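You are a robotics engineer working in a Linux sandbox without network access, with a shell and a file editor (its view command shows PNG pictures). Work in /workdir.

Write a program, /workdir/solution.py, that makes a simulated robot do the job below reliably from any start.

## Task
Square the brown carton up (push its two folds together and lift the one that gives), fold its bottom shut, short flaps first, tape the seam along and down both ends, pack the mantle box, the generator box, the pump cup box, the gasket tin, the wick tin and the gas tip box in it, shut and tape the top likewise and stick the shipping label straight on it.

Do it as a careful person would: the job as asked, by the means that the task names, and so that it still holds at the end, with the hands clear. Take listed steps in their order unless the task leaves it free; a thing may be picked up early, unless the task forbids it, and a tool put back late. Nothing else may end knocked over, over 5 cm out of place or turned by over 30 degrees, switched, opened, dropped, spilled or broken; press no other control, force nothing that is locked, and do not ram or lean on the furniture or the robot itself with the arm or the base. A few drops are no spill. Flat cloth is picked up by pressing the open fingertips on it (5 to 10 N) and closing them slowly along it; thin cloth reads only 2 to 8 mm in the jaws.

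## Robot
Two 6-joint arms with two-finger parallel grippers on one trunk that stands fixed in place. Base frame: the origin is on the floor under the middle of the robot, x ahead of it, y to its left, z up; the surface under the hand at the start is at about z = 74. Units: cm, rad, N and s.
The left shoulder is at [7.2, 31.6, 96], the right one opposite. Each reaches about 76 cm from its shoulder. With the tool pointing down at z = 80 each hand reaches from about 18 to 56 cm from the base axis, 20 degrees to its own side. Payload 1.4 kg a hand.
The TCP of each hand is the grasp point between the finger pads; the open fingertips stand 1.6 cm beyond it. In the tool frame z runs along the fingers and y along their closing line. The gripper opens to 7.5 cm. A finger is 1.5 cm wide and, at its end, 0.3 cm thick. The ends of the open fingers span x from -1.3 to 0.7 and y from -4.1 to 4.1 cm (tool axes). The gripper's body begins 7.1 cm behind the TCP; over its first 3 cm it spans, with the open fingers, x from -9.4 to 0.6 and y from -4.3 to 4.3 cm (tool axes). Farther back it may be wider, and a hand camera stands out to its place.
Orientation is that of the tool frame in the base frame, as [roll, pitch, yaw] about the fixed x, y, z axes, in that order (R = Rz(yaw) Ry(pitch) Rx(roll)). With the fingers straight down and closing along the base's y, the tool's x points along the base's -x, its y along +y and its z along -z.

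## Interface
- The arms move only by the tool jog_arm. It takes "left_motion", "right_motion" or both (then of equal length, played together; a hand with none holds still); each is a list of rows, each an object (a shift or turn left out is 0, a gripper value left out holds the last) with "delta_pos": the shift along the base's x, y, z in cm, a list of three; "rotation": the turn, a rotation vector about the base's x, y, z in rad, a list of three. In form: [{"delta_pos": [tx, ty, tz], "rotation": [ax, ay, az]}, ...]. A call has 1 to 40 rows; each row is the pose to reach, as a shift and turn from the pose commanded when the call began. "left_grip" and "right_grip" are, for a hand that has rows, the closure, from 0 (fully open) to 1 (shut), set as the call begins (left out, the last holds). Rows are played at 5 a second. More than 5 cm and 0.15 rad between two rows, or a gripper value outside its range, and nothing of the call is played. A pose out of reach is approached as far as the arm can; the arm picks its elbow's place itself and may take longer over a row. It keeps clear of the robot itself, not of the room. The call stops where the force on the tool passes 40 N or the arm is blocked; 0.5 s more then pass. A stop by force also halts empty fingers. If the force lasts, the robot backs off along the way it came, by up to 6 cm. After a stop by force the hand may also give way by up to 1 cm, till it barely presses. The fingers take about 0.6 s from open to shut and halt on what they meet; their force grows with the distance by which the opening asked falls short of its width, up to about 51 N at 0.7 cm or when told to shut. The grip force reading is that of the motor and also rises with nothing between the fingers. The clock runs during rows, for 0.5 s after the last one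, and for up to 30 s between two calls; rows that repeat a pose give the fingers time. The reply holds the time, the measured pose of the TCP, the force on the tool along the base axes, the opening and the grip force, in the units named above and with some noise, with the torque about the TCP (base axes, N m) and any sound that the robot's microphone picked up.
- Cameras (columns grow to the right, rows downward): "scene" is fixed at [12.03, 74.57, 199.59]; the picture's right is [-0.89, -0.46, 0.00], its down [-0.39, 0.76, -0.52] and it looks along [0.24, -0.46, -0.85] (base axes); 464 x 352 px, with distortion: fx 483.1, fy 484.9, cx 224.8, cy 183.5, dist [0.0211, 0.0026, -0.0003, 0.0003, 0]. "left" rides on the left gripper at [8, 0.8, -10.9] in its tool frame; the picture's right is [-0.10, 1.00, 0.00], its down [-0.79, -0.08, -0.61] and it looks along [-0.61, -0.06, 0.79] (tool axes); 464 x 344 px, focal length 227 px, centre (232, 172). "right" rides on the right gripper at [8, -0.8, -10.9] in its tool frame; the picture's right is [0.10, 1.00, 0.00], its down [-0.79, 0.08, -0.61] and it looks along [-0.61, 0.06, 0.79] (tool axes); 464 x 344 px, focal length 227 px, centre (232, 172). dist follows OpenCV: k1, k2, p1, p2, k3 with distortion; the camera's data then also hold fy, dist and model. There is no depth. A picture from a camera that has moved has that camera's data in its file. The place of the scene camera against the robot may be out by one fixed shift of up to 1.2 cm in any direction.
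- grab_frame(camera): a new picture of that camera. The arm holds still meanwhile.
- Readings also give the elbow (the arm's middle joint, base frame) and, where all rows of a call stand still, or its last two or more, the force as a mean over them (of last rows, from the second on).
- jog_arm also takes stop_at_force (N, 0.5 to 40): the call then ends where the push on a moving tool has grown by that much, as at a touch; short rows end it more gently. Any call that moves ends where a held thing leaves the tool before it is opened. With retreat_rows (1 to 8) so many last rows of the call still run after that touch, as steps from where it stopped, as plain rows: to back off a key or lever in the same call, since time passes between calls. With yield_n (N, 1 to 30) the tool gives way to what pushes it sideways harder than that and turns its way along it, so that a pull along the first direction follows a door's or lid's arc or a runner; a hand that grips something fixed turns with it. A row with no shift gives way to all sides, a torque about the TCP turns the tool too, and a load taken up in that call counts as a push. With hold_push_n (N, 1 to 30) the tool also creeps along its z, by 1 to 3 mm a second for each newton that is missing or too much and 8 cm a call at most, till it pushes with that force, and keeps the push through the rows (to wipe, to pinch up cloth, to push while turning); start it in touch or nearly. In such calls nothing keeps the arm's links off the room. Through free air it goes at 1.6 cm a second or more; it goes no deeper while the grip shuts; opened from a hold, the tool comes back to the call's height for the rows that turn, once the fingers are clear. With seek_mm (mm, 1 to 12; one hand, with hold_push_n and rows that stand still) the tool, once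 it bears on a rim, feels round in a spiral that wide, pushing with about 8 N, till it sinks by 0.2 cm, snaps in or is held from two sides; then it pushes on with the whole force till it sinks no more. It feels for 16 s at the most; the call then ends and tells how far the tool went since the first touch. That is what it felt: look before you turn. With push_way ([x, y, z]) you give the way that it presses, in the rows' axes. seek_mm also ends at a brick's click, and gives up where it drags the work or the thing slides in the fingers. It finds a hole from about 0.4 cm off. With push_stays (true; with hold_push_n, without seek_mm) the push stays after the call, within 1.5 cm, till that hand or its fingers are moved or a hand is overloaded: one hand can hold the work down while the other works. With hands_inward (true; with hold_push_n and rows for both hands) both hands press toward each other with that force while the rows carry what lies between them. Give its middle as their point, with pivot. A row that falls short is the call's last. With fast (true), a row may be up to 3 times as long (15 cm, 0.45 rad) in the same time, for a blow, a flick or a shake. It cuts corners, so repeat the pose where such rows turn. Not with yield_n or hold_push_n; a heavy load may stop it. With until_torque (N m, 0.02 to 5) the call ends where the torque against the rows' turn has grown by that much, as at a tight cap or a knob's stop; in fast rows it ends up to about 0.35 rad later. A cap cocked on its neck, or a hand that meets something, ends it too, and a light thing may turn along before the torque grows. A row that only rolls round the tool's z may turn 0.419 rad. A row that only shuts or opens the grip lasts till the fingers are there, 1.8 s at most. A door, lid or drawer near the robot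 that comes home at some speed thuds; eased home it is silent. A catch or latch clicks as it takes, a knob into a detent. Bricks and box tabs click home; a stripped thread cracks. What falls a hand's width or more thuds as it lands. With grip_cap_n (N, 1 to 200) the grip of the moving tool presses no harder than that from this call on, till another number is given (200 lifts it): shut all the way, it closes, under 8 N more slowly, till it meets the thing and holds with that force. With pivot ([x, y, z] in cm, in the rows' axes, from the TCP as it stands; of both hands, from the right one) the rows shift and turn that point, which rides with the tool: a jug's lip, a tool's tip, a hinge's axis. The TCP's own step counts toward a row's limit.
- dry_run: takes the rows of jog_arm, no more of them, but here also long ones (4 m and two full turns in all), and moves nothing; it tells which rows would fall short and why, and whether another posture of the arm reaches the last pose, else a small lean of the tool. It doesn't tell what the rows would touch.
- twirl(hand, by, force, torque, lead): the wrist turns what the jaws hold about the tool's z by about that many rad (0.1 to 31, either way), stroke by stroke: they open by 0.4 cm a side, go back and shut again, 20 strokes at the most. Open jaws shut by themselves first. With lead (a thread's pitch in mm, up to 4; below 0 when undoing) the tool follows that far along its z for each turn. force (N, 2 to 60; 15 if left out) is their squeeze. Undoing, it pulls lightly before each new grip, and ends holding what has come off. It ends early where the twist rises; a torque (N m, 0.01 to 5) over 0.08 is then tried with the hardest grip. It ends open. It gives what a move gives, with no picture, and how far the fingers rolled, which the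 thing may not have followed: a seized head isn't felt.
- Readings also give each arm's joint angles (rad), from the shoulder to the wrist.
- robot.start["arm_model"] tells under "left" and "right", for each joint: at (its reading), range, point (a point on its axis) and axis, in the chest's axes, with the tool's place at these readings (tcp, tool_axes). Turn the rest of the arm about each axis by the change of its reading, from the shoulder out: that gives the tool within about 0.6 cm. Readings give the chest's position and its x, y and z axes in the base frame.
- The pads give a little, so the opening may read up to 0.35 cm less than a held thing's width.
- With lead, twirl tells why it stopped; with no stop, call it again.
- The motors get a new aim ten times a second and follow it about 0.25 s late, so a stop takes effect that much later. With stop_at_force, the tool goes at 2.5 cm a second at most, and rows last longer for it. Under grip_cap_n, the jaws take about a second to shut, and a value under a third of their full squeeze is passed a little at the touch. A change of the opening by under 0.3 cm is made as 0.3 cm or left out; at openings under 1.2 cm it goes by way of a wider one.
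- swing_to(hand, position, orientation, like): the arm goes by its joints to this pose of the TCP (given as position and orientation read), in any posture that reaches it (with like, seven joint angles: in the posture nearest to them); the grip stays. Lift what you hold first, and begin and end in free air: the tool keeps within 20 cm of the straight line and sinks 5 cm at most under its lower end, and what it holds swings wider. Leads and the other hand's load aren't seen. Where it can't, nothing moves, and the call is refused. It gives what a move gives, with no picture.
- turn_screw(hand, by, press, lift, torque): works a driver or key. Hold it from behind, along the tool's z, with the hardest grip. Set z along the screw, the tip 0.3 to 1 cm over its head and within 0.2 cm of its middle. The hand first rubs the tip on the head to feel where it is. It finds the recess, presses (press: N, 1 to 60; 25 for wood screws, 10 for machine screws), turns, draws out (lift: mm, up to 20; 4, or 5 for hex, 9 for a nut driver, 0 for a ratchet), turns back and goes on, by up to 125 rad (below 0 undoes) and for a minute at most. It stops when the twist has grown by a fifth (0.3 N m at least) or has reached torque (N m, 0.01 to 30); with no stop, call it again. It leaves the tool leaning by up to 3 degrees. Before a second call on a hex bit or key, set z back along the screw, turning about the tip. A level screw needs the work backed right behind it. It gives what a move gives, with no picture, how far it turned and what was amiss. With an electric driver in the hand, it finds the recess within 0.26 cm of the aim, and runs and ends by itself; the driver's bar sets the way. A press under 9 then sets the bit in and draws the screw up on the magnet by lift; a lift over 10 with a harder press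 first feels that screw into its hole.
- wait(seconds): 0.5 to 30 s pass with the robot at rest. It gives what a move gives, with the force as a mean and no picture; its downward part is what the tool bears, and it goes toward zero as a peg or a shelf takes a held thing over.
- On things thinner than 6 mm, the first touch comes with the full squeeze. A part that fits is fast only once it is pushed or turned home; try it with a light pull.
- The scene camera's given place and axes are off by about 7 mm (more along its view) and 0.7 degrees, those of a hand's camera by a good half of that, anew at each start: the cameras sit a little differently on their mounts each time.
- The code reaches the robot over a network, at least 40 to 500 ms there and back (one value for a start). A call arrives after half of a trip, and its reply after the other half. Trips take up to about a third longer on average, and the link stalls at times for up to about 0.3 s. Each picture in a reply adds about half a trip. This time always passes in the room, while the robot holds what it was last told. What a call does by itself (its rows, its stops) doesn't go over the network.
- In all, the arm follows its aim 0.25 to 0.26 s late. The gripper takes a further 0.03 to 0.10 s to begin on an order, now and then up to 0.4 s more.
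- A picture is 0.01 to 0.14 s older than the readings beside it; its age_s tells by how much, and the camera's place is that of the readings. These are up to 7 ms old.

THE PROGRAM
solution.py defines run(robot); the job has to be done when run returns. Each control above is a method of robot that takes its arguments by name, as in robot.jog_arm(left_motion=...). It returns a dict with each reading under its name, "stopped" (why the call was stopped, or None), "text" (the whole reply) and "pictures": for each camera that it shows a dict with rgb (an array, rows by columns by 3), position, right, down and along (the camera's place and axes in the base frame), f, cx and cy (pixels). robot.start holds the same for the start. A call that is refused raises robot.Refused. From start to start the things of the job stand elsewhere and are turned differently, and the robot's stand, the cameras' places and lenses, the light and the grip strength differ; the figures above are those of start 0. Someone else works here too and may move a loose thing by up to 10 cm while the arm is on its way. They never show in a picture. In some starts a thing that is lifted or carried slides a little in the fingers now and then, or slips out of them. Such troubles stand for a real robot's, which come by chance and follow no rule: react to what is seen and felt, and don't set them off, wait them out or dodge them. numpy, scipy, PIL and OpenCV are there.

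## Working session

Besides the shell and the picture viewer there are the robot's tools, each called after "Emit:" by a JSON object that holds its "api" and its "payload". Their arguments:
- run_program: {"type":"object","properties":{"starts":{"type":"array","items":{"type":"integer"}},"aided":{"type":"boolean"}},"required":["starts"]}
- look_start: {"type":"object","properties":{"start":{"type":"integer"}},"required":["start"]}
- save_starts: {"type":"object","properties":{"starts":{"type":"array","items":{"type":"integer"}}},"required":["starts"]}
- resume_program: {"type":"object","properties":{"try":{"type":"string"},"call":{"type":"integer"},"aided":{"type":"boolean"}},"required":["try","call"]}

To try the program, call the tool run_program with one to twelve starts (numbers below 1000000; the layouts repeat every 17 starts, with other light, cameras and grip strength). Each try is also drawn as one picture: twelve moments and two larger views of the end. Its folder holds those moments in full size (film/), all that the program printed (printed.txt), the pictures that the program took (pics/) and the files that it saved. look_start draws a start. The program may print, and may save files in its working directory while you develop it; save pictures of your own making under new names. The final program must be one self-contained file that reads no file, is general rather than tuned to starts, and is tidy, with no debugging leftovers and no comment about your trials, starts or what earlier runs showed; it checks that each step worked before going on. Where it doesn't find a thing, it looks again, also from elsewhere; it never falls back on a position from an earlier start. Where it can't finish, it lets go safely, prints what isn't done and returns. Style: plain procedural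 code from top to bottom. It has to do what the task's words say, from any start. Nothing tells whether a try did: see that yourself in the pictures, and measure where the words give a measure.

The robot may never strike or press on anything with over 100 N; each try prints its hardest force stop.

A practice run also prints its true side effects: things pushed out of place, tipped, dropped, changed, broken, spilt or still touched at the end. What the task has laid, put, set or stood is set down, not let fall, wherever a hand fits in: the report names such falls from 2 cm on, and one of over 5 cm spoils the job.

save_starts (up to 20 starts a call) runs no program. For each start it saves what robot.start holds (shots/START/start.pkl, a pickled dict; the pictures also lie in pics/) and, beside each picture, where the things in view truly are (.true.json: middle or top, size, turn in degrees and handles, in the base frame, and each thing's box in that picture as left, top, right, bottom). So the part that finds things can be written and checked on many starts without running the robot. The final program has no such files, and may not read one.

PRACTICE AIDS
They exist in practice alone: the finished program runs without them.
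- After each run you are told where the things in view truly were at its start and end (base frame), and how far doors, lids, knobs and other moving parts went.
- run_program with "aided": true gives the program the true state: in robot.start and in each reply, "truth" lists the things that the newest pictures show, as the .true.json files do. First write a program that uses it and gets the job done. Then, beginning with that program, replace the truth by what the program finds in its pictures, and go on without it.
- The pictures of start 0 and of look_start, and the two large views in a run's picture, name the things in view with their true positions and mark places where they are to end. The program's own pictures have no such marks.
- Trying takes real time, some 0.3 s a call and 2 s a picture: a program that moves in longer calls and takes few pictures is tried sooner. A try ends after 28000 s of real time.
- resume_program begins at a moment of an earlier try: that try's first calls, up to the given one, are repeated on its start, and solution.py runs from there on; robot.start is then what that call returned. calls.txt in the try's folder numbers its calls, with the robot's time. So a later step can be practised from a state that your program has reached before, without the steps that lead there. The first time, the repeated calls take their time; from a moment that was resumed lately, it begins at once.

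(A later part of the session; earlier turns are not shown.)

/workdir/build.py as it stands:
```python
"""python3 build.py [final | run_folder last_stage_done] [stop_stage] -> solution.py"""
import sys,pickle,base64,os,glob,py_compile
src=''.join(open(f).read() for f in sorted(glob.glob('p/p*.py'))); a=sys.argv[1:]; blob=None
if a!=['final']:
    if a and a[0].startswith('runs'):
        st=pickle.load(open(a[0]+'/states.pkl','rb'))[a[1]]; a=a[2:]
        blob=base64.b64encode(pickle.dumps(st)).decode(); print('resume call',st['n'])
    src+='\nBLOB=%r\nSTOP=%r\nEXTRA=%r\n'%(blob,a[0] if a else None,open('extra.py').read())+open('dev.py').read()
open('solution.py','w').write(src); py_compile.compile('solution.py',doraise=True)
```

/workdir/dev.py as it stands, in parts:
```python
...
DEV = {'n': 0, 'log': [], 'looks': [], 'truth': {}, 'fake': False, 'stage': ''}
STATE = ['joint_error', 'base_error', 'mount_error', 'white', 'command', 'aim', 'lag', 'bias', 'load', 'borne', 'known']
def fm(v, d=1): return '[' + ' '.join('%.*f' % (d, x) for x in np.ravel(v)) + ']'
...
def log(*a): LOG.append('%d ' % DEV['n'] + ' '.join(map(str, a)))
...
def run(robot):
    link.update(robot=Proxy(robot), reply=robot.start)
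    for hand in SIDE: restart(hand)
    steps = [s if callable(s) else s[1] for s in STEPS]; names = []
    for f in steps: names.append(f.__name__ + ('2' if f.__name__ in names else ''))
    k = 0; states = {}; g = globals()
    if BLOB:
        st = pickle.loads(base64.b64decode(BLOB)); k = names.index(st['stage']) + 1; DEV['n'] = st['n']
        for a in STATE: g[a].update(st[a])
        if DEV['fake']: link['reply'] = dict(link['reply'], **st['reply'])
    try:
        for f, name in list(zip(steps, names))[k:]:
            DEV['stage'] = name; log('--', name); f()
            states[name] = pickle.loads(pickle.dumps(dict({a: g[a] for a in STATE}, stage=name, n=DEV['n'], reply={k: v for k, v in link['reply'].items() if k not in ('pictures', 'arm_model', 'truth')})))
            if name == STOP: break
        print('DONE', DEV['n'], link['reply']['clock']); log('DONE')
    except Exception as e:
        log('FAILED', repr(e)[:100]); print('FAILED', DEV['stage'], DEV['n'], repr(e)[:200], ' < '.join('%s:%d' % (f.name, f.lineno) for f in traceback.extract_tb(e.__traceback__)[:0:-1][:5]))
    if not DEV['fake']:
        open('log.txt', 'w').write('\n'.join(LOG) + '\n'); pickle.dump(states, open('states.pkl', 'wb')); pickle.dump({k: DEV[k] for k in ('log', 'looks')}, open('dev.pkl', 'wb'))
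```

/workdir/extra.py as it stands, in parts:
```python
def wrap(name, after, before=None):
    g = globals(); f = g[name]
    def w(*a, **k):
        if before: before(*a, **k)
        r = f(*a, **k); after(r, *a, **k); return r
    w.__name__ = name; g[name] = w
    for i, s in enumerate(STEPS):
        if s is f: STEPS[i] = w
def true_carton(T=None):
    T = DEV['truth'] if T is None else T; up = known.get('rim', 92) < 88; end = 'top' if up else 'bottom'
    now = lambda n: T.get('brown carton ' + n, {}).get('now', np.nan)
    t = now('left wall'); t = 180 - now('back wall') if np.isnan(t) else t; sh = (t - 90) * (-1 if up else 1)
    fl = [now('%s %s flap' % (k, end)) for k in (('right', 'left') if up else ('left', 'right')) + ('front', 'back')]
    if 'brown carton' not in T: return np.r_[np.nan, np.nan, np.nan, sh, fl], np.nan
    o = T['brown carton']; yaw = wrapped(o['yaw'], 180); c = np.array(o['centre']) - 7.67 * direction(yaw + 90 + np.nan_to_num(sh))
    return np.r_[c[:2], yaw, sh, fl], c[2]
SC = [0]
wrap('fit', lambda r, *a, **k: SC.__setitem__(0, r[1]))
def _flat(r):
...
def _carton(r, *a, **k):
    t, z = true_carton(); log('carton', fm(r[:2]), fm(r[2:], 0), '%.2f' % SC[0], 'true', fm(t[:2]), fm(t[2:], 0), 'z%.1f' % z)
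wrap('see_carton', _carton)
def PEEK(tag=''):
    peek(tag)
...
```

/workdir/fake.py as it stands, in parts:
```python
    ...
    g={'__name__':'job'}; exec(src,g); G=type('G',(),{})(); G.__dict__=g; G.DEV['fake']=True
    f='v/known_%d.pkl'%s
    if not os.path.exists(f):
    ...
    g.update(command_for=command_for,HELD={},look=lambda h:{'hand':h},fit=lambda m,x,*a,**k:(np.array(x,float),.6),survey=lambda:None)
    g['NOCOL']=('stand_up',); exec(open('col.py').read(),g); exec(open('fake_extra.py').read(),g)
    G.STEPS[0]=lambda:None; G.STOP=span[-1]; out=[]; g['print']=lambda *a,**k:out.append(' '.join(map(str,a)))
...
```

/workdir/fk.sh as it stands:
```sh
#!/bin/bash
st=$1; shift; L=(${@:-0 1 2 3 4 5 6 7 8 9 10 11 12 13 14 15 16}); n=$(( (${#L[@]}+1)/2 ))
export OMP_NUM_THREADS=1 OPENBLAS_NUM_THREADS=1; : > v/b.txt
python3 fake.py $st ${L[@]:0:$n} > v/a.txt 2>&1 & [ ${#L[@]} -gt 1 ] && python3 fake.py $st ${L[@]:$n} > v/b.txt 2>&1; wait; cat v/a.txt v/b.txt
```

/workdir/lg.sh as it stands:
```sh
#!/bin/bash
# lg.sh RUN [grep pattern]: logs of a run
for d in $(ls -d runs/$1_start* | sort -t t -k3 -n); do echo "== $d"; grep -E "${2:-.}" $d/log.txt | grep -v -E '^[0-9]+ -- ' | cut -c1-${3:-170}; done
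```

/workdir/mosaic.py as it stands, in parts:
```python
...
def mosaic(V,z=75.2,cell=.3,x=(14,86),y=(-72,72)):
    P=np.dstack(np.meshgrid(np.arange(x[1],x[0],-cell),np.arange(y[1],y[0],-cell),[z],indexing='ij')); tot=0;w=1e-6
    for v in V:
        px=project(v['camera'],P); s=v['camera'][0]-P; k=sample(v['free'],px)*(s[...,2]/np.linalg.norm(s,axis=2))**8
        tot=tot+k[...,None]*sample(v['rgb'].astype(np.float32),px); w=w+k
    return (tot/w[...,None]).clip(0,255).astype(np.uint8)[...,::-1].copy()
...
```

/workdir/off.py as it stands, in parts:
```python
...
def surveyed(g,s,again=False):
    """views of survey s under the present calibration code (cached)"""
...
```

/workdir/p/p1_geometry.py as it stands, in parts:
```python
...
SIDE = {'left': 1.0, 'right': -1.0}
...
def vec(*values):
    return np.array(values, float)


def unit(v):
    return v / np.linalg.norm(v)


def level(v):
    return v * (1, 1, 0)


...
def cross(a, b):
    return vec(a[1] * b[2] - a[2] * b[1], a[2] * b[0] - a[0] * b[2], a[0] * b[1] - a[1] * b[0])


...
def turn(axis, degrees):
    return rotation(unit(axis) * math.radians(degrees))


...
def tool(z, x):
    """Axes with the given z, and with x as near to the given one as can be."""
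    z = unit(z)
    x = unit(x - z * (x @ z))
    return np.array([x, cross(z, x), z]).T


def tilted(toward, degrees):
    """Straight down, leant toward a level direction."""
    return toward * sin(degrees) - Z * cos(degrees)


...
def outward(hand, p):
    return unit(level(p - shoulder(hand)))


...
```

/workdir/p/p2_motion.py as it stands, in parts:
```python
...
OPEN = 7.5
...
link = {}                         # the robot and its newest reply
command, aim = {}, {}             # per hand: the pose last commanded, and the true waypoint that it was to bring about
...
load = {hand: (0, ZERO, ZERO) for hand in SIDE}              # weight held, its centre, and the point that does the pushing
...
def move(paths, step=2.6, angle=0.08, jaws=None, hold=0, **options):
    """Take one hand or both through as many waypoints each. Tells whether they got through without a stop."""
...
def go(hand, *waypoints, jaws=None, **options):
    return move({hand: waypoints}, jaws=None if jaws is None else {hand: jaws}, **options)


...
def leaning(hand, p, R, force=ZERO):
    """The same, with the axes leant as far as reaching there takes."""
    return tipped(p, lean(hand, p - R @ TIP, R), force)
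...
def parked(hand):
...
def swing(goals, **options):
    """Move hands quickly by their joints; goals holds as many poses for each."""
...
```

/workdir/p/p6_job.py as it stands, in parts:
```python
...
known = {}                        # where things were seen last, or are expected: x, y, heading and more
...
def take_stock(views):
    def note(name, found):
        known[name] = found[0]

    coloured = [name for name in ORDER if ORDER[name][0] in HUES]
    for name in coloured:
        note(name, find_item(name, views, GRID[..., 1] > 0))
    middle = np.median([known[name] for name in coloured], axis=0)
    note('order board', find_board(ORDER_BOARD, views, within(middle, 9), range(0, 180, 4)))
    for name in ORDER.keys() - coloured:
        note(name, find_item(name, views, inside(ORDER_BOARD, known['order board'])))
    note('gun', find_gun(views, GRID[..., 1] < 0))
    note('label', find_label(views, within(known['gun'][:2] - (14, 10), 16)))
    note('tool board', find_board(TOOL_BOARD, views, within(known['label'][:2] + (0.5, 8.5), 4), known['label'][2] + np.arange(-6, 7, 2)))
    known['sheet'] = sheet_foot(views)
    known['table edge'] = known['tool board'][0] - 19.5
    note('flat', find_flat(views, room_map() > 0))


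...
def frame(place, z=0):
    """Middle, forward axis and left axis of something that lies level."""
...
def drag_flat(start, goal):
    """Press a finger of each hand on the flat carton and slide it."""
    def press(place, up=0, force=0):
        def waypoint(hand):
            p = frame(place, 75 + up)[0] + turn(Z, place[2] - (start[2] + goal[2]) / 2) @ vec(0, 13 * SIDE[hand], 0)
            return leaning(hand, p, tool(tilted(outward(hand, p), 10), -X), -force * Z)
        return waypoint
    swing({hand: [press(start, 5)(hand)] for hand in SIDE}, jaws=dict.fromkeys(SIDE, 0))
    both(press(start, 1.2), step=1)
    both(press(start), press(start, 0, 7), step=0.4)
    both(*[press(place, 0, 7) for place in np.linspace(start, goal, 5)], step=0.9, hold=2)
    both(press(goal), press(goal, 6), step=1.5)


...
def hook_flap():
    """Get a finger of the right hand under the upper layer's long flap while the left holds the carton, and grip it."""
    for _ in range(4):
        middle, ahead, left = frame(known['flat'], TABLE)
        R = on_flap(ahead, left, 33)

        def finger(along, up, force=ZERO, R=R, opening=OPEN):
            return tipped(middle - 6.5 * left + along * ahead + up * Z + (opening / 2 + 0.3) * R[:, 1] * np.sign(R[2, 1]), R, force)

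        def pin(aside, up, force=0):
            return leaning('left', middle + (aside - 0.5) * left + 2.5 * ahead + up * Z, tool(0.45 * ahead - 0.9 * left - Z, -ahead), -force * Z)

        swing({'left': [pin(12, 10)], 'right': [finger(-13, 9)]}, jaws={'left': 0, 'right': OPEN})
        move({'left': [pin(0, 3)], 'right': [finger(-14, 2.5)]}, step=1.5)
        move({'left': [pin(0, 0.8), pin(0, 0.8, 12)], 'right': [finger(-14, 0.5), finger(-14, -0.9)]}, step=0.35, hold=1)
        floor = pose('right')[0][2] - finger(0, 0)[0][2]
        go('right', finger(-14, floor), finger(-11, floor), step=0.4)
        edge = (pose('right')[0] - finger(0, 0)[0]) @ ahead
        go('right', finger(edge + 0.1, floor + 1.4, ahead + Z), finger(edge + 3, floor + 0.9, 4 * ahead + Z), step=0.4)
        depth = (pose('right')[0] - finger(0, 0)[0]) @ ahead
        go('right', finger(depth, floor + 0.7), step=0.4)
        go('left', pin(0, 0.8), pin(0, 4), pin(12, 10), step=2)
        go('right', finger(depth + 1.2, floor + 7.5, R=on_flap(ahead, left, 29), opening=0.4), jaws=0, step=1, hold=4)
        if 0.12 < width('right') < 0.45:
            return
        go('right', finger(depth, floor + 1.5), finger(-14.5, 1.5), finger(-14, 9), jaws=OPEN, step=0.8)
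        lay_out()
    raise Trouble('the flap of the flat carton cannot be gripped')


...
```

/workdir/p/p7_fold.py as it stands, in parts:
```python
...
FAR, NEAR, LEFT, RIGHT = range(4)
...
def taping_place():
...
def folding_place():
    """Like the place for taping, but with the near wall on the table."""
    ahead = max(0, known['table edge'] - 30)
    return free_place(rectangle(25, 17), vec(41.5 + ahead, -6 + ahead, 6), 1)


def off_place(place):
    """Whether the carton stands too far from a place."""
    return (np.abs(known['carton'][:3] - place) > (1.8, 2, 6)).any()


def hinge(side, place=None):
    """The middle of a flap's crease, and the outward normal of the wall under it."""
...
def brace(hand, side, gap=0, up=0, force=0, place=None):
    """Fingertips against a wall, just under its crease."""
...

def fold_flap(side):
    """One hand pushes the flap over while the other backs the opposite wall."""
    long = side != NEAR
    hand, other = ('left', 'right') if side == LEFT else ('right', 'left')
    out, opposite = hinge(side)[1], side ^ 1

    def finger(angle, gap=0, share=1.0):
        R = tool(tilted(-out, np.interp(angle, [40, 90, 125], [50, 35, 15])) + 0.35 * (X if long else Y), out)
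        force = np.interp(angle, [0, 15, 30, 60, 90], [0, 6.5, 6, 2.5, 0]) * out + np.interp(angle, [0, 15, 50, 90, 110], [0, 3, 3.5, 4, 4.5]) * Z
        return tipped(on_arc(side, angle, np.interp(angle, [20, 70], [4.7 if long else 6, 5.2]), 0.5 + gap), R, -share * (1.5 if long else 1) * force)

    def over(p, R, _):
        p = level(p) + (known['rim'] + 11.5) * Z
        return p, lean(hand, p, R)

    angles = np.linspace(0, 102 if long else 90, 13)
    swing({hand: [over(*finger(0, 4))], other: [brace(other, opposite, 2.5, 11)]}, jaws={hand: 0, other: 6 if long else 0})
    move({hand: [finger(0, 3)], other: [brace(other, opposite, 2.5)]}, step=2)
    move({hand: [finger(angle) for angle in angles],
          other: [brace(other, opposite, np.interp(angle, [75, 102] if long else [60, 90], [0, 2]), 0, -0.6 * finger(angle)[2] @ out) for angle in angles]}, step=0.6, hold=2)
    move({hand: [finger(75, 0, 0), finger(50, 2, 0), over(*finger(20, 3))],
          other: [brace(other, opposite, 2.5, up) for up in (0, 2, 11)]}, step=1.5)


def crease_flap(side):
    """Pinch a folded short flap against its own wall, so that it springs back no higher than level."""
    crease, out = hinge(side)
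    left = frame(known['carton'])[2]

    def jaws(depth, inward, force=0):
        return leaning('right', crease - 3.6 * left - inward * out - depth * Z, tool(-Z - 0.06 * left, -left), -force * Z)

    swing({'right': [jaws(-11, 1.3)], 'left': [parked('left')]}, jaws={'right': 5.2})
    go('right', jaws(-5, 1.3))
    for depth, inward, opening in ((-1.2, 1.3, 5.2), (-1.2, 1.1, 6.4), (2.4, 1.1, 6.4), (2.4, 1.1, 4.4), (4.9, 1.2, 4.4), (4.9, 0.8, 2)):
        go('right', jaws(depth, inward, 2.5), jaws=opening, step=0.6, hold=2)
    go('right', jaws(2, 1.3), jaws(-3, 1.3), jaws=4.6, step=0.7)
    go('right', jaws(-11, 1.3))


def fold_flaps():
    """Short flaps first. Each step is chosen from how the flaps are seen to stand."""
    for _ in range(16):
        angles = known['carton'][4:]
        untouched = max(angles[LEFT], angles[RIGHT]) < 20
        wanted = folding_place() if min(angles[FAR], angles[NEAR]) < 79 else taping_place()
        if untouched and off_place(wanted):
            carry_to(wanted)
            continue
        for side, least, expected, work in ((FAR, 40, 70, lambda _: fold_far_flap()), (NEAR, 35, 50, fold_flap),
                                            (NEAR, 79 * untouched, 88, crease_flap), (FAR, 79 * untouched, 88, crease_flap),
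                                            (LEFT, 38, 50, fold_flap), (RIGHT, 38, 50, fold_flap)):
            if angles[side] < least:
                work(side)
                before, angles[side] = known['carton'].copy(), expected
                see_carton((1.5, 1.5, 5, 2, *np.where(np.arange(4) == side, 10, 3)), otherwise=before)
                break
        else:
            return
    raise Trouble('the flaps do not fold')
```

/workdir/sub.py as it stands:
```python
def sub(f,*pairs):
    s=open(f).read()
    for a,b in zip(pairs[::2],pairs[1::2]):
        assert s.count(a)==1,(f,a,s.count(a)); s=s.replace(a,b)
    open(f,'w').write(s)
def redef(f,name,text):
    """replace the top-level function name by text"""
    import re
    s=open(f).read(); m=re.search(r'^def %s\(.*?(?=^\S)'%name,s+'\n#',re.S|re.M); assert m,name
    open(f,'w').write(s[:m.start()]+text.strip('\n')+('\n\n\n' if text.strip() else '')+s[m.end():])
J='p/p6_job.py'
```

```bash
cd /workdir; ./lg.sh 120 | awk '/^==/{n=0} {n++} n<26' | grep -v flat
```

```text
== runs/120_start0
86 carton [44.5 -6.7] [7 -8 -1 1 -1 -7] 0.23 true [44.4 -6.3] [6 -7 -0 1 0 -6] z86.6
86 > lead {'left': 1, 'right': 3}
95 carton [41.2 -6.5] [8 -3 -3 -1 -1 -6] 0.22 true [41.1 -6.2] [6 -1 -0 -1 0 -3] z86.6
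95 > fold_far_flap 
102 carton [42.4 -6.5] [6 -4 66 -1 -1 -4] 0.22 true [42.3 -6.4] [5 -3 68 -1 -1 -3] z86.6
102 > fold_flap 1
109 carton [43.6 -6.3] [7 -2 66 49 -2 -4] 0.27 true [43.5 -6.0] [6 0 68 46 -1 -3] z86.6
109 > lead {'right': 3}
118 carton [41.5 -6.6] [6 -2 66 48 -0 -3] 0.22 true [41.8 -6.6] [6 -3 68 46 -1 -3] z86.6
118 > crease_flap 1
131 carton [32.6 -7.9] [11 -5 62 84 -2 -7] 0.22 true [32.8 -7.3] [9 -3 67 100 -1 -4] z86.6
131 > lead {'right': 3}
140 carton [40.8 -6.4] [8 -5 64 83 0 -4] 0.05 true [40.8 -6.2] [7 -2 67 90 -1 -3] z86.6
140 > crease_flap 0
153 carton [43.0 -6.9] [11 -5 89 82 0 -4] 0.24 true [43.1 -6.6] [9 -3 91 90 -1 -3] z86.6
153 > fold_flap 2
160 carton [44.6 -8.4] [5 -6 87 82 12 -5] 0.24 true [44.6 -8.4] [2 -3 88 90 13 -3] z86.6
160 > lead {'right': 3}
169 carton [41.3 -6.4] [7 -6 86 81 12 -4] 0.22 true [41.3 -6.2] [5 -3 88 89 13 -3] z86.6
169 > fold_flap 2
== runs/120_start1
43 ! stopped in row 8 (right hand): the force on the tool passed its limit at 40 N (the readings are from after the 
55 ! stopped in row 10 (right hand): the force on the tool passed its limit at 40 N (the readings are from after th 
86 carton [50.0 -1.6] [6 -10 0 2 -3 -7] 0.22 true [50.0 -1.3] [6 -8 -0 1 0 -7] z86.6
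86 > lead {'left': 1, 'right': 3}
95 carton [46.2 -1.3] [6 0 0 3 -2 -6] 0.16 true [46.1 -1.1] [6 1 -0 -1 0 -5] z86.6
95 > fold_far_flap 
102 carton [46.9 -1.6] [7 -3 69 4 -3 -5] 0.21 true [46.9 -1.5] [7 -3 69 -1 -1 -5] z86.6
102 > fold_flap 1
109 carton [47.7 -1.4] [8 -2 70 49 -3 -5] 0.27 true [47.8 -1.2] [8 -1 69 49 -1 -5] z86.6
109 > crease_flap 1
122 carton [42.3 -1.8] [11 -1 67 89 -2 -6] 0.22 true [42.9 -1.7] [13 -3 69 102 -1 -5] z86.6
122 > lead {'left': 2}
131 carton [45.8 -1.0] [5 -2 68 91 -0 -5] 0.22 true [46.1 -1.3] [5 -3 69 100 -1 -5] z86.6
131 > crease_flap 0
144 carton [55.9 -1.4] [5 -5 97 89 -2 -6] 0.29 true [55.7 -1.1] [5 -3 94 86 -1 -5] z86.6
144 > lead {'right': 3}
153 carton [41.0 -5.7] [5 -5 95 87 -1 -5] 0.05 true [41.1 -5.7] [5 -3 92 86 -1 -5] z86.6
153 > fold_flap 2
160 carton [42.9 -8.5] [5 -5 93 86 9 -5] 0.23 true [43.1 -8.6] [4 -3 92 86 10 -4] z86.6
160 > lead {'right': 3}
169 carton [41.9 -6.3] [5 -5 91 85 9 -5] 0.25 true [42.0 -6.3] [5 -3 92 86 10 -4] z86.6
== runs/120_start12
70 carton [45.5 -4.2] [7 -11 0 1 0 -8] 0.23 true [45.3 -3.9] [5 -10 -0 1 0 -7] z86.6
70 > lead {'left': 1, 'right': 3}
79 carton [42.1 -3.9] [8 -2 -1 0 -1 -6] 0.20 true [42.0 -3.6] [6 -0 -0 -1 0 -5] z86.6
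79 > fold_far_flap 
86 carton [43.5 -4.2] [6 -4 68 -0 -1 -6] 0.23 true [43.3 -4.0] [5 -3 69 -1 -0 -5] z86.6
86 > fold_flap 1
93 carton [44.8 -3.8] [7 -3 68 50 -0 -6] 0.26 true [44.7 -3.6] [6 -1 69 45 -0 -5] z86.6
93 > lead {'right': 3}
102 carton [42.2 -3.8] [5 -3 67 49 -0 -6] 0.24 true [42.3 -3.8] [5 -3 69 45 -0 -5] z86.6
102 > crease_flap 1
115 carton [40.8 -3.8] [8 -3 66 91 -0 -6] 0.27 true [41.2 -3.5] [7 -3 68 103 -0 -5] z86.6
115 > crease_flap 0
128 carton [41.1 -4.2] [10 -2 89 91 -0 -6] 0.25 true [41.5 -3.9] [10 -3 94 87 -0 -5] z86.6
128 > fold_flap 2
135 carton [43.0 -5.8] [6 -4 89 91 11 -5] 0.23 true [43.2 -5.6] [5 -3 92 87 12 -5] z86.6
135 > lead {'right': 3}
144 carton [41.9 -4.1] [6 -5 90 89 11 -5] 0.26 true [41.9 -3.8] [5 -3 92 87 12 -5] z86.6
144 > fold_flap 2
151 carton [43.3 -5.2] [5 -5 90 88 47 -6] 0.21 true [43.3 -5.5] [5 -2 92 88 47 -5] z86.6
151 > fold_flap 3
158 carton [44.1 -1.8] [5 -4 89 89 46 9] 0.22 true [44.2 -1.9] [5 -2 92 88 46 11] z86.6
158 > fold_flap 3
== runs/120_start27
86 carton [49.3 -2.3] [4 -8 0 -0 -0 -1] 0.21 true [49.4 -1.8] [3 -9 0 -0 0 -1] z86.6
86 > lead {'left': 1, 'right': 3}
95 carton [44.3 -2.8] [7 -0 -2 -1 1 -3] 0.17 true [44.4 -2.5] [6 0 0 -2 0 -1] z86.6
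95 > fold_far_flap 
102 carton [45.7 -3.2] [6 -2 68 -1 0 -3] 0.23 true [45.8 -3.0] [5 -2 67 -1 0 -1] z86.6
102 > fold_flap 1
109 carton [46.2 -3.1] [7 -1 68 50 -0 -2] 0.27 true [46.3 -2.7] [5 -0 67 48 0 -1] z86.6
109 > crease_flap 1
122 carton [45.5 -2.7] [8 -3 67 93 0 -2] 0.28 true [45.7 -2.2] [7 -3 66 96 0 -1] z86.6
122 > crease_flap 0
135 carton [46.4 -3.3] [11 -4 87 92 -0 -1] 0.28 true [46.7 -2.8] [10 -3 87 86 0 -1] z86.6
135 > lead {'right': 3}
144 carton [41.4 -6.1] [7 -4 87 89 -0 -1] 0.22 true [41.5 -5.7] [5 -3 87 86 0 -0] z86.6
144 > fold_flap 2
151 carton [43.7 -9.3] [7 -3 88 87 10 -1] 0.26 true [43.8 -9.0] [6 -2 87 86 10 -0] z86.6
151 > lead {'right': 3}
160 carton [41.7 -6.4] [7 -3 88 85 10 -1] 0.29 true [41.8 -6.0] [5 -2 87 86 10 -1] z86.6
160 > fold_flap 2
167 carton [43.1 -8.3] [7 -3 89 84 38 -2] 0.25 true [43.4 -8.1] [6 -2 88 86 37 -1] z86.6
167 > fold_flap 2
```

```bash
cd /workdir; python3 rows.py runs/120_start0 119 128 r; python3 rows.py runs/120_start1 132 141 r; python3 rows.py runs/120_start12 129 132;  python3 rows.py runs/120_start12 145 148; python3 rows.py runs/120_start1 41 56
```

```text
119 274s r[31.9 -11.6 103.7] e[0.0 -0.0 -0.2] a[0 0 -0] F[-0 -0 1]/[0 0 0] w5.20 
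120 275s r[32.2 -11.5 97.6] e[0.1 0.0 -0.3] a[-0 0 0] F[-0 -0 -1]/[0 0 0] w5.20 
121 278s r[32.7 -11.3 94.1] e[0.6 0.2 0.1] a[0 -1 0] F[-0 -0 -4]/[0 0 -2] w5.21 
122 279s r[32.4 -11.2 94.1] e[0.5 0.3 -0.0] a[1 -1 -0] F[-1 0 -2]/[0 0 -2] w6.41 
123 281s r[32.1 -11.4 90.9] e[0.2 0.1 0.4] a[-0 -1 0] F[0 -0 -5]/[0 0 -2] w6.41 
124 283s r[32.3 -11.2 90.8] e[0.4 0.3 0.3] a[0 -1 0] F[-0 -0 -5]/[0 0 -2] w4.41 
125 285s r[32.5 -11.2 87.9] e[0.5 0.3 -0.1] a[0 -1 -0] F[-1 -0 -4]/[0 0 -2] w4.41 
126 287s r[31.8 -11.4 87.6] e[0.2 0.1 -0.4] a[0 -0 -0] F[-1 0 0]/[0 0 -2] w1.86 
127 290s r[32.1 -11.6 95.7] e[0.0 -0.1 -0.2] a[0 0 -0] F[-0 0 2]/[0 0 0] w4.59 
128 292s r[31.6 -11.7 103.8] e[-0.3 -0.0 -0.0] a[0 0 -0] F[-0 0 2]/[0 0 0] w4.56 
132 328s r[55.0 -4.5 103.2] e[-0.1 -0.1 -0.3] a[-0 0 -0] F[-1 -0 1]/[0 0 0] w5.19 
133 329s r[55.4 -4.4 97.7] e[0.1 -0.0 0.1] a[0 -0 -0] F[-0 -0 0]/[0 0 0] w5.19 
134 332s r[55.1 -4.4 93.5] e[-0.3 -0.1 -0.3] a[0 1 -0] F[0 -0 -2]/[0 0 -2] w5.19 
135 333s r[55.2 -4.4 93.3] e[-0.4 -0.1 -0.6] a[0 1 -0] F[-0 -0 -1]/[0 0 -2] w6.38 
136 336s r[55.7 -4.4 90.9] e[0.1 -0.2 0.6] a[0 -0 -0] F[1 0 -4]/[0 0 -2] w6.38 
137 337s r[55.9 -4.4 90.6] e[0.3 -0.2 0.3] a[0 -1 -0] F[1 0 -3]/[0 0 -2] w4.44 
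138 339s r[56.4 -4.3 89.2] e[0.9 0.0 1.4] a[1 -3 -0] F[0 0 -4]/[0 0 -2] w4.40 
139 340s r[56.9 -4.1 89.6] e[0.9 0.1 1.8] a[1 -3 -0] F[0 0 -5]/[0 0 -2] w2.09 
140 344s r[55.2 -4.6 94.7] e[-0.1 -0.2 -1.0] a[-1 2 -0] F[-1 0 3]/[0 0 0] w4.61 
141 345s r[55.1 -4.5 102.5] e[-0.0 -0.1 -1.0] a[-0 1 0] F[-1 -0 2]/[0 0 0] w4.58 
129 317s l[38.5 9.2 103.0] e[-0.0 0.1 -0.1] a[0 0 0] F[-0 -0 1]/[0 0 0] w0.00 r[43.1 -20.6 102.0] e[0.3 -0.1 -0.2] a[-1 1 -0] F[-0 -1 2]/[0 0 0] w6.00 
130 319s l[38.7 8.2 96.7] e[-0.1 0.1 -0.4] a[0 0 -0] F[1 -1 -1]/[0 0 0] w0.00 r[43.1 -16.0 91.5] e[0.2 0.1 0.2] a[1 -0 0] F[-0 0 -1]/[0 0 0] w6.00 
131 326s l[40.5 2.2 92.9] e[0.1 2.9 0.7] a[5 -0 3] F[2 -5 -9]/[0 0 -6] w0.00 r[43.0 -16.4 90.5] e[0.2 -0.8 -0.7] a[-3 -0 0] F[0 1 3]/[0 0 0] w6.00 
132 330s l[39.1 6.2 103.4] e[0.1 -0.2 0.3] a[-0 -0 0] F[-1 1 1]/[0 0 0] w0.00 r[42.8 -20.7 102.0] e[0.1 -0.2 -0.2] a[-0 0 -0] F[-0 -0 1]/[0 0 0] w6.00 
145 360s l[40.6 9.5 103.1] e[-0.1 0.1 -0.0] a[0 0 0] F[-0 -0 0]/[0 0 0] w0.00 r[42.3 -20.6 101.8] e[-0.1 -0.1 -0.4] a[-0 1 0] F[0 -0 1]/[0 0 0] w6.00 
146 362s l[40.6 8.4 96.8] e[-0.2 0.0 -0.2] a[0 1 -0] F[1 -1 -1]/[0 0 0] w0.00 r[42.6 -16.0 91.2] e[0.0 0.1 -0.0] a[0 0 0] F[0 0 -1]/[0 0 0] w6.00 
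147 370s l[42.2 -0.9 93.4] e[0.5 -0.3 1.2] a[-1 -2 0] F[1 -1 -8]/[0 0 -6] w0.00 r[42.6 -16.0 91.0] e[0.2 -0.4 -0.3] a[-1 -0 0] F[0 0 1]/[0 0 0] w6.00 
148 373s l[40.8 6.7 103.0] e[-0.1 0.2 -0.2] a[0 -0 0] F[-2 2 2]/[0 0 0] w0.00 r[42.5 -20.6 101.9] e[0.1 -0.1 -0.3] a[-1 0 0] F[0 -0 1]/[0 0 0] w6.00 
41 82s l[52.7 2.9 78.1] e[-0.1 -0.0 0.1] a[-0 0 -0] F[1 -1 -1]/[0 0 0] w0.00 r[38.2 -5.3 80.6] e[-0.1 -0.2 -0.1] a[-0 0 0] F[-1 -0 1]/[0 0 0] w7.50 
42 85s l[53.0 2.7 76.6] e[0.2 -0.2 0.8] a[-1 -0 -0] F[1 -1 -11]/[0 0 -12] w0.00 r[38.3 -5.2 78.6] e[0.0 -0.2 1.3] a[-0 -2 -2] F[4 2 -4]/[0 0 0] w7.46 
43 88s r[38.4 -5.1 78.7] e[-2.9 -0.1 0.1] a[-1 -1 0] F[27 2 -18]/[0 0 0] w7.50 stopped in row 8 (right hand):
44 91s r[42.9 -4.7 81.2] e[1.3 0.3 1.7] a[2 -4 -1] F[1 0 -0]/[4 0 1] w7.50 
45 92s r[42.9 -4.8 79.6] e[0.0 0.1 0.3] a[0 -1 -0] F[2 0 -2]/[0 0 0] w7.49 
46 95s l[52.2 15.2 84.1] e[-0.2 0.3 -0.9] a[2 1 1] F[-1 1 4]/[0 0 0] w0.00 
47 97s r[41.9 -5.0 82.8] e[-0.2 -0.1 -0.3] a[-0 0 0] F[-0 -0 0]/[0 0 0] w0.00 
48 102s r[38.2 -5.0 87.2] e[-0.1 0.0 -0.0] a[0 0 0] F[1 -0 -1]/[0 0 0] w7.48 
49 106s l[43.9 13.0 98.5] e[-0.2 0.2 -0.8] a[1 -1 1] F[-2 1 10]/[0 0 0] w7.50 r[43.9 -7.9 99.0] e[0.1 -0.2 -0.2] a[-0 -0 0] F[-1 -0 2]/[0 0 0] w7.48 
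52 111s l[52.0 15.0 84.5] e[-0.3 0.4 -0.6] a[2 0 0] F[-0 -0 3]/[0 0 0] w0.00 r[38.6 -5.0 86.8] e[-0.2 0.1 -0.3] a[-0 1 0] F[0 0 1]/[0 0 0] w7.48 
53 114s l[52.1 2.9 77.6] e[-0.4 0.2 -0.5] a[2 1 0] F[1 -1 1]/[0 0 0] w0.00 r[37.6 -5.2 80.4] e[-0.2 -0.2 -0.3] a[-1 0 0] F[-1 -0 1]/[0 0 0] w7.48 
54 118s l[52.5 2.5 76.6] e[0.1 -0.1 0.8] a[1 0 -0] F[1 -1 -10]/[0 0 -12] w0.00 r[37.6 -5.2 78.6] e[-0.2 -0.2 1.3] a[-0 -3 -1] F[6 2 -5]/[0 0 0] w7.43 
55 120s r[38.0 -4.7 78.6] e[-2.8 0.3 -0.0] a[-1 -0 1] F[26 2 -16]/[0 0 0] w7.48 stopped in row 10 (right hand)
56 123s r[42.5 -5.0 81.1] e[1.4 0.0 1.5] a[2 -3 -2] F[0 0 0]/[4 0 1] w7.48 
```

```bash
cd /workdir; cat mosaic.py | head -30; cat ov.py | head -30
```

```text
from off import *
import sys
exec(source()); g=globals()
def mosaic(V,z=75.2,cell=.3,x=(14,86),y=(-72,72)):
    P=np.dstack(np.meshgrid(np.arange(x[1],x[0],-cell),np.arange(y[1],y[0],-cell),[z],indexing='ij')); tot=0;w=1e-6
    for v in V:
        px=project(v['camera'],P); s=v['camera'][0]-P; k=sample(v['free'],px)*(s[...,2]/np.linalg.norm(s,axis=2))**8
        tot=tot+k[...,None]*sample(v['rgb'].astype(np.float32),px); w=w+k
    return (tot/w[...,None]).clip(0,255).astype(np.uint8)[...,::-1].copy()
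if __name__=='__main__':
    T=[]
    for s in map(int,sys.argv[1:]):
        V,_=surveyed(g,s); im=mosaic(V); cv2.putText(im,str(s),(3,16),0,.6,(0,255,255),2)
        for x in (20,30,40,50,60,70): cv2.putText(im,'-%d'%x,(236,int((86-x)/.3)+3),0,.3,(0,0,255),1)
        T.append(im)
    while len(T)%3: T.append(T[0]*0)
    cv2.imwrite('v/m.png',np.vstack([np.hstack(T[i:i+3]) for i in range(0,len(T),3)]))
from off import *
def draw(g,v,solid,col=(0,255,0),sc=2,im=None):
    if im is None: im=cv2.resize(v['rgb'][...,::-1],None,fx=sc,fy=sc,interpolation=cv2.INTER_CUBIC)
    c,F=solid; place=v['camera'][0]
    for i,j in {tuple(sorted(p)) for f in F for p in zip(f,f[1:]+f[:1])}:
        P=np.linspace(c[i],c[j],14); ok=~g['covered'](P-place,c-place,F,.985); px=(g['project'](v['camera'],P)+.5)*sc-.5
        for k in range(13):
            if ok[k] and ok[k+1] and px[k:k+2].min()>-2000: cv2.line(im,tuple((px[k]*8).astype(int)),tuple((px[k+1]*8).astype(int)),col,1,cv2.LINE_AA,3)
    return im
def crop(g,v,im,solid,sc=2,size=(420,320)):
    px=g['project'](v['camera'],solid[0])*sc; c=(px.min(0)+px.max(0))/2
    return cv2.getRectSubPix(im,size,(float(np.clip(c[0],size[0]/2,464*sc-size[0]/2)),float(np.clip(c[1],size[1]/2,344*sc-size[1]/2))))
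def sheet(T,cols,f='v/m.png'):
    T=list(T)
    while len(T)%cols: T.append(T[0]*0)
    cv2.imwrite(f,np.vstack([np.hstack(T[i:i+cols]) for i in range(0,len(T),cols)]))
def shown(g,v,solid):
    px=g['project'](v['camera'],solid[0])[None]; return g['sample'](v['free'],px).mean()
```

```bash
cd /workdir; cat > t.py <<'E'
from mosaic import *
T=[]
for s in (1,10,2,15,12,13):
    V,_=surveyed(g,s); k=pickle.load(open('v/known_%d.pkl'%s,'rb')); print(s,k['table edge'],k['sheet'],fm(k['tool board']),fm(k['flat']))
    im=mosaic(V,74,.25,(20,80),(-55,45)); im=cv2.convertScaleAbs(im,alpha=1.5,beta=-30); cv2.putText(im,str(s),(3,16),0,.6,(0,255,255),2)
    for x in (25,30,35,40,60,70): cv2.putText(im,'-%d'%x,(180,int((80-x)/.25)+3),0,.3,(0,0,255),1)
    T.append(im)
cv2.imwrite('v/m.png',np.vstack([np.hstack(T[i:i+3]) for i in range(0,len(T),3)]))
E
python3 t.py
```

```text
1 34.67730256301105 79.6 [54.2 -31.4 1.1] [51.1 2.3 2.2]
10 33.32087793477378 74.00000000000006 [52.8 -47.5 1.9] [45.4 -13.6 3.9]
2 31.786776859674696 74.00000000000006 [51.3 -42.6 0.5] [46.6 -7.5 0.6]
15 31.869923001915986 74.40000000000005 [51.4 -32.6 0.4] [46.8 2.3 0.7]
12 30.741440937822354 74.40000000000005 [50.2 -27.9 4.6] [51.4 9.1 29.3]
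13 30.932939566394403 74.80000000000004 [50.4 -41.3 4.4] [49.1 -4.9 -6.8]
```

View /workdir/v/m.png

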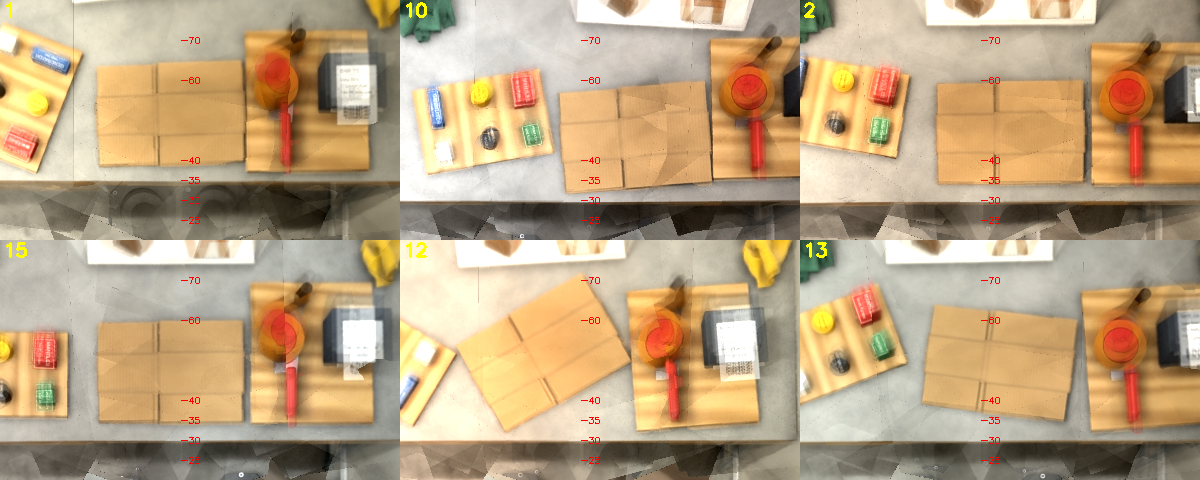

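```bash
cd /workdir; for s in 0 12 27 1; do echo == $s; a=$(grep -- '-- hook_flap' runs/120_start$s/log.txt | cut -d' ' -f1);  b=$(grep -- '-- square_up' runs/120_start$s/log.txt | cut -d' ' -f1); python3 rows.py runs/120_start$s $((b-5)) $b r | cut -c1-110; grep flat runs/120_start$s/log.txt | grep -v -- '--' | tail -1; done
```

```text
== 0
66 131s r[37.1 -3.9 78.7] e[-0.1 -0.0 1.4] a[0 -3 -1] F[4 1 -4]/[0 0 0] w7.47 
67 134s r[39.5 -3.9 78.5] e[-0.6 -0.0 -0.2] a[-1 0 0] F[4 0 -3]/[0 0 0] w7.50 
68 137s r[42.1 -4.6 78.9] e[-0.4 -0.7 -0.7] a[-2 2 -0] F[5 1 2]/[4 -0 1] w7.50 
69 138s r[41.9 -4.3 79.0] e[-0.2 -0.4 -0.4] a[-1 1 -0] F[-1 0 2]/[0 0 0] w7.50 
71 144s r[41.3 -4.1 83.0] e[-0.0 -0.2 -0.1] a[-0 -0 -0] F[-1 -0 0]/[0 0 0] w0.26 
63 flat [50.2 3.2 -0.3] 0.45 true [50.6 3.5 -1.0]
== 12
50 106s r[39.6 0.3 78.7] e[0.3 0.1 1.4] a[1 -2 -2] F[2 1 -3]/[0 0 0] w7.45 
51 109s r[41.7 0.7 78.5] e[-0.6 0.3 -0.2] a[-0 1 1] F[4 0 -2]/[0 0 0] w7.47 
52 112s r[44.3 0.1 78.8] e[-0.4 -0.4 -0.7] a[-2 1 0] F[6 1 1]/[4 0 1] w7.50 
53 114s r[44.1 0.3 78.9] e[-0.2 -0.2 -0.5] a[-1 1 1] F[-1 -0 2]/[0 0 0] w7.47 
55 120s r[43.5 0.2 82.8] e[0.0 -0.2 -0.4] a[-1 0 -0] F[-1 0 1]/[0 0 0] w0.25 
47 flat [51.9 8.1 3.8] 0.44 true [52.4 8.4 4.0]
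== 27
66 123s r[37.1 -20.3 78.4] e[0.2 0.1 1.1] a[1 -2 -1] F[3 -0 -3]/[0 0 0] w7.48 
67 126s r[39.5 -20.7 78.6] e[-0.3 -0.3 0.2] a[-1 -0 -1] F[5 0 -4]/[0 0 0] w7.48 
68 129s r[42.5 -20.9 79.0] e[-0.0 -0.5 -0.2] a[-1 1 -1] F[4 1 1]/[4 -0 1] w7.50 
69 131s r[42.4 -20.7 78.7] e[-0.1 -0.4 -0.4] a[-1 1 -0] F[1 0 -0]/[0 0 0] w7.50 
71 137s r[42.0 -20.3 83.2] e[0.3 0.1 0.4] a[-0 -1 0] F[-1 -0 -0]/[0 0 0] w0.26 
63 flat [49.9 -13.3 -0.0] 0.42 true [50.4 -12.8 0.0]
== 1
66 150s r[37.6 -5.6 78.5] e[-0.1 -0.4 1.2] a[-1 -3 -2] F[5 2 -4]/[0 0 0] w7.46 
67 153s r[40.2 -5.1 78.5] e[-0.5 0.1 -0.0] a[-0 0 0] F[5 0 -3]/[0 0 0] w7.50 
68 156s r[42.6 -5.4 78.9] e[-0.5 -0.2 -0.5] a[-1 1 1] F[6 0 0]/[4 0 1] w7.50 
69 158s r[42.5 -5.2 78.9] e[-0.2 0.0 -0.3] a[-0 1 1] F[-1 -1 2]/[0 0 0] w7.50 
71 164s r[41.9 -5.3 82.9] e[0.1 -0.1 -0.0] a[-0 -0 -0] F[-1 0 1]/[0 0 0] w0.27 
63 flat [50.7 1.9 0.0] 0.39 true [51.2 2.1 0.0]
```

```bash
cd /workdir; grep -h -E "flat|--" runs/120_start0/log.txt | head -8; cat > t.py <<'E'
from sub import *
sub(J,"""        go('right', finger(-14, floor), finger(-11, floor), step=0.4)
""","""        go('right', finger(-14, floor + 0.6), finger(-13, floor + 0.15), finger(-11, floor + 0.25), step=0.4)
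""")
F='p/p7_fold.py'
redef(F,'fold_flap','''
def fold_flap(side):
    """One hand pushes the flap over while the other backs the opposite wall."""
    long = side != NEAR
    hand, other = ('left', 'right') if side == LEFT else ('right', 'left')
    (crease, out), opposite = hinge(side), side ^ 1

    def finger(inward, up, pitch, push=0, press=0):
        R = tool(tilted(-out, pitch) + (0.3 * cross(Z, out) * -np.sign(out[1]) if long else 0.35 * Y), out)
        return leaning(hand, crease - inward * out + up * Z, R, -(1 if long else 0.75) * (push * out + press * Z))

    swing({hand: [finger(-4, 11, 50)], other: [brace(other, opposite, 2.5, 11)]}, jaws={hand: 0, other: 6 if long else 0})
    move({hand: [finger(-3, 5, 55)], other: [brace(other, opposite, 2.5)]}, step=2)
    strokes = [(-0.5, 5, 55, 1, 0, 0), (0.8, 5, 55, 7.5, 1, 0), (2.5, 4.9, 52, 7, 2, 0), (4, 4.3, 47, 4.5, 3.5, 0),
               (4.9, 2.6, 42, 1.5, 5.5, 1), (5.2, -0.4 if long else 0.4, 33, 0, 6.5, 2)]
    move({hand: [finger(*stroke[:5]) for stroke in strokes],
          other: [brace(other, opposite, stroke[5], 0, 0.9 * stroke[3] if long else 0.5 * stroke[3]) for stroke in strokes]}, step=0.6, hold=2)
    move({hand: [finger(5, 2, 38), finger(2.5, 5.5, 45), finger(-1, 11, 45)],
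          other: [brace(other, opposite, 2.5, up) for up in (0, 2, 11)]}, step=1.5)
''')
redef(F,'crease_flap','''
def crease_flap(side):
    """Pinch a folded short flap against its own wall, so that it springs back no higher than level."""
    crease, out = hinge(side)
    left = frame(known['carton'])[2]

    def jaws(depth, inward, force=0):
        p, R, _ = leaning('right', crease - 3.6 * left - depth * Z, tool(-Z - 0.06 * left, -left))
        slant = max(depth, 0) * (R[:, 2] @ out) / -R[2, 2]
        return p + (0.7 * slant - inward) * out, R, -force * Z

    swing({'right': [jaws(-11, 1.3)], 'left': [parked('left')]}, jaws={'right': 5.2})
    go('right', jaws(-5, 1.3))
    for depth, inward, opening in ((-1.2, 1.3, 5.2), (-1.2, 1.1, 6.4), (2.4, 1.1, 6.4), (2.4, 1.1, 4.4), (4.9, 1.2, 4.4), (4.9, 0.8, 2)):
        go('right', jaws(depth, inward, 2.5), jaws=opening, step=0.6, hold=2)
    for depth, opening in ((4.6, 4.6), (3.4, 5.6), (1.8, 6.6), (-2, OPEN)):
        go('right', aim['right'][:2], jaws(depth, 1.3), jaws=opening, step=0.4)
        PEEK(depth)
    go('right', jaws(-11, 1.3))
''')
sub(F,"""def off_place(place):
    \"\"\"Whether the carton stands too far from a place.\"\"\"
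    return (np.abs(known['carton'][:3] - place) > (1.8, 2, 6)).any()""","""def off_place(place, tolerance=(1.5, 1.5, 5)):
    \"\"\"Whether the carton stands too far from a place.\"\"\"
    return (np.abs(known['carton'][:3] - place) > tolerance).any()""",
"""        wanted = folding_place() if min(angles[FAR], angles[NEAR]) < 79 else taping_place()
        if untouched and off_place(wanted):""","""        creased = min(angles[FAR], angles[NEAR]) >= 79
        wanted = taping_place() if creased else folding_place()
        if untouched and (off_place(wanted) if creased else off_place(wanted, (3, 3, 9))):""")
sub('dev.py',"""    try:
        for f, name in list(zip(steps, names))[k:]:
            DEV['stage'] = name; log('--', name); f()
            states[name] = pickle.loads(pickle.dumps(dict({a: g[a] for a in STATE}, stage=name, n=DEV['n'], reply={k: v for k, v in link['reply'].items() if k not in ('pictures', 'arm_model', 'truth')})))
""","""    def keep(key, name): states[key] = pickle.loads(pickle.dumps(dict({a: g[a] for a in STATE}, stage=name, n=DEV['n'], reply={k: v for k, v in link['reply'].items() if k not in ('pictures', 'arm_model', 'truth')})))
    DEV['keep'] = lambda: keep(str(DEV['n']), names[names.index(DEV['stage']) - 1])
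    try:
        for f, name in list(zip(steps, names))[k:]:
            DEV['stage'] = name; log('--', name); f(); keep(name, name)
""")
sub('extra.py',"""    t, z = true_carton(); log('carton',""","""    DEV['keep'](); t, z = true_carton(); log('carton',""","wrap('fit', lambda r, *a, **k: SC.__setitem__(0, r[1]))","for n in ('fit', 'best_fit'): wrap(n, lambda r, *a, **k: SC.__setitem__(0, r[1]))")
E
python3 t.py;  ./fk.sh true_up:fold_flaps 0 1 10 12
```

```text
0 -- survey
36 -- lay_out
39 flat [40.1 1.7 0.7] 0.43 true [40.7 2.0 0.0]
47 flat [48.7 2.9 -0.4] 0.43 true [49.1 3.2 -1.0]
55 flat [49.2 3.0 0.2] 0.44 true [49.8 3.4 0.0]
63 flat [50.2 3.2 -0.3] 0.45 true [50.6 3.5 -1.0]
63 -- hook_flap
71 -- square_up
0 DONE 83 0
1 DONE 84 0
10 DONE 90 0
12 DONE 83 0
```

```bash
cd /workdir; cat > t.py <<'E'
from sub import *
sub(J,"""    def press(place, up=0, force=0):
        def waypoint(hand):
            p = frame(place, 75 + up)[0] + turn(Z, place[2] - (start[2] + goal[2]) / 2) @ vec(0, 13 * SIDE[hand], 0)
            return leaning(hand, p, tool(tilted(outward(hand, p), 10), -X), -force * Z)
        return waypoint
""","""    def spot(hand, place):
        return frame(place, 75)[0] + turn(Z, place[2] - (start[2] + goal[2]) / 2) @ vec(0, 13 * SIDE[hand], 0)

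    def press(place, up=0, force=0, drag=0):
        def waypoint(hand):
            p, way = spot(hand, place) + up * Z, unit(spot(hand, goal) - spot(hand, start))
            return leaning(hand, p, tool(tilted(outward(hand, p), 10), -X), drag * way - force * Z)
        return waypoint

""","press(place, 0, 7) for place","press(place, 0, 7, 3) for place")
E
python3 t.py; python3 build.py
```

```text
(no output)
```

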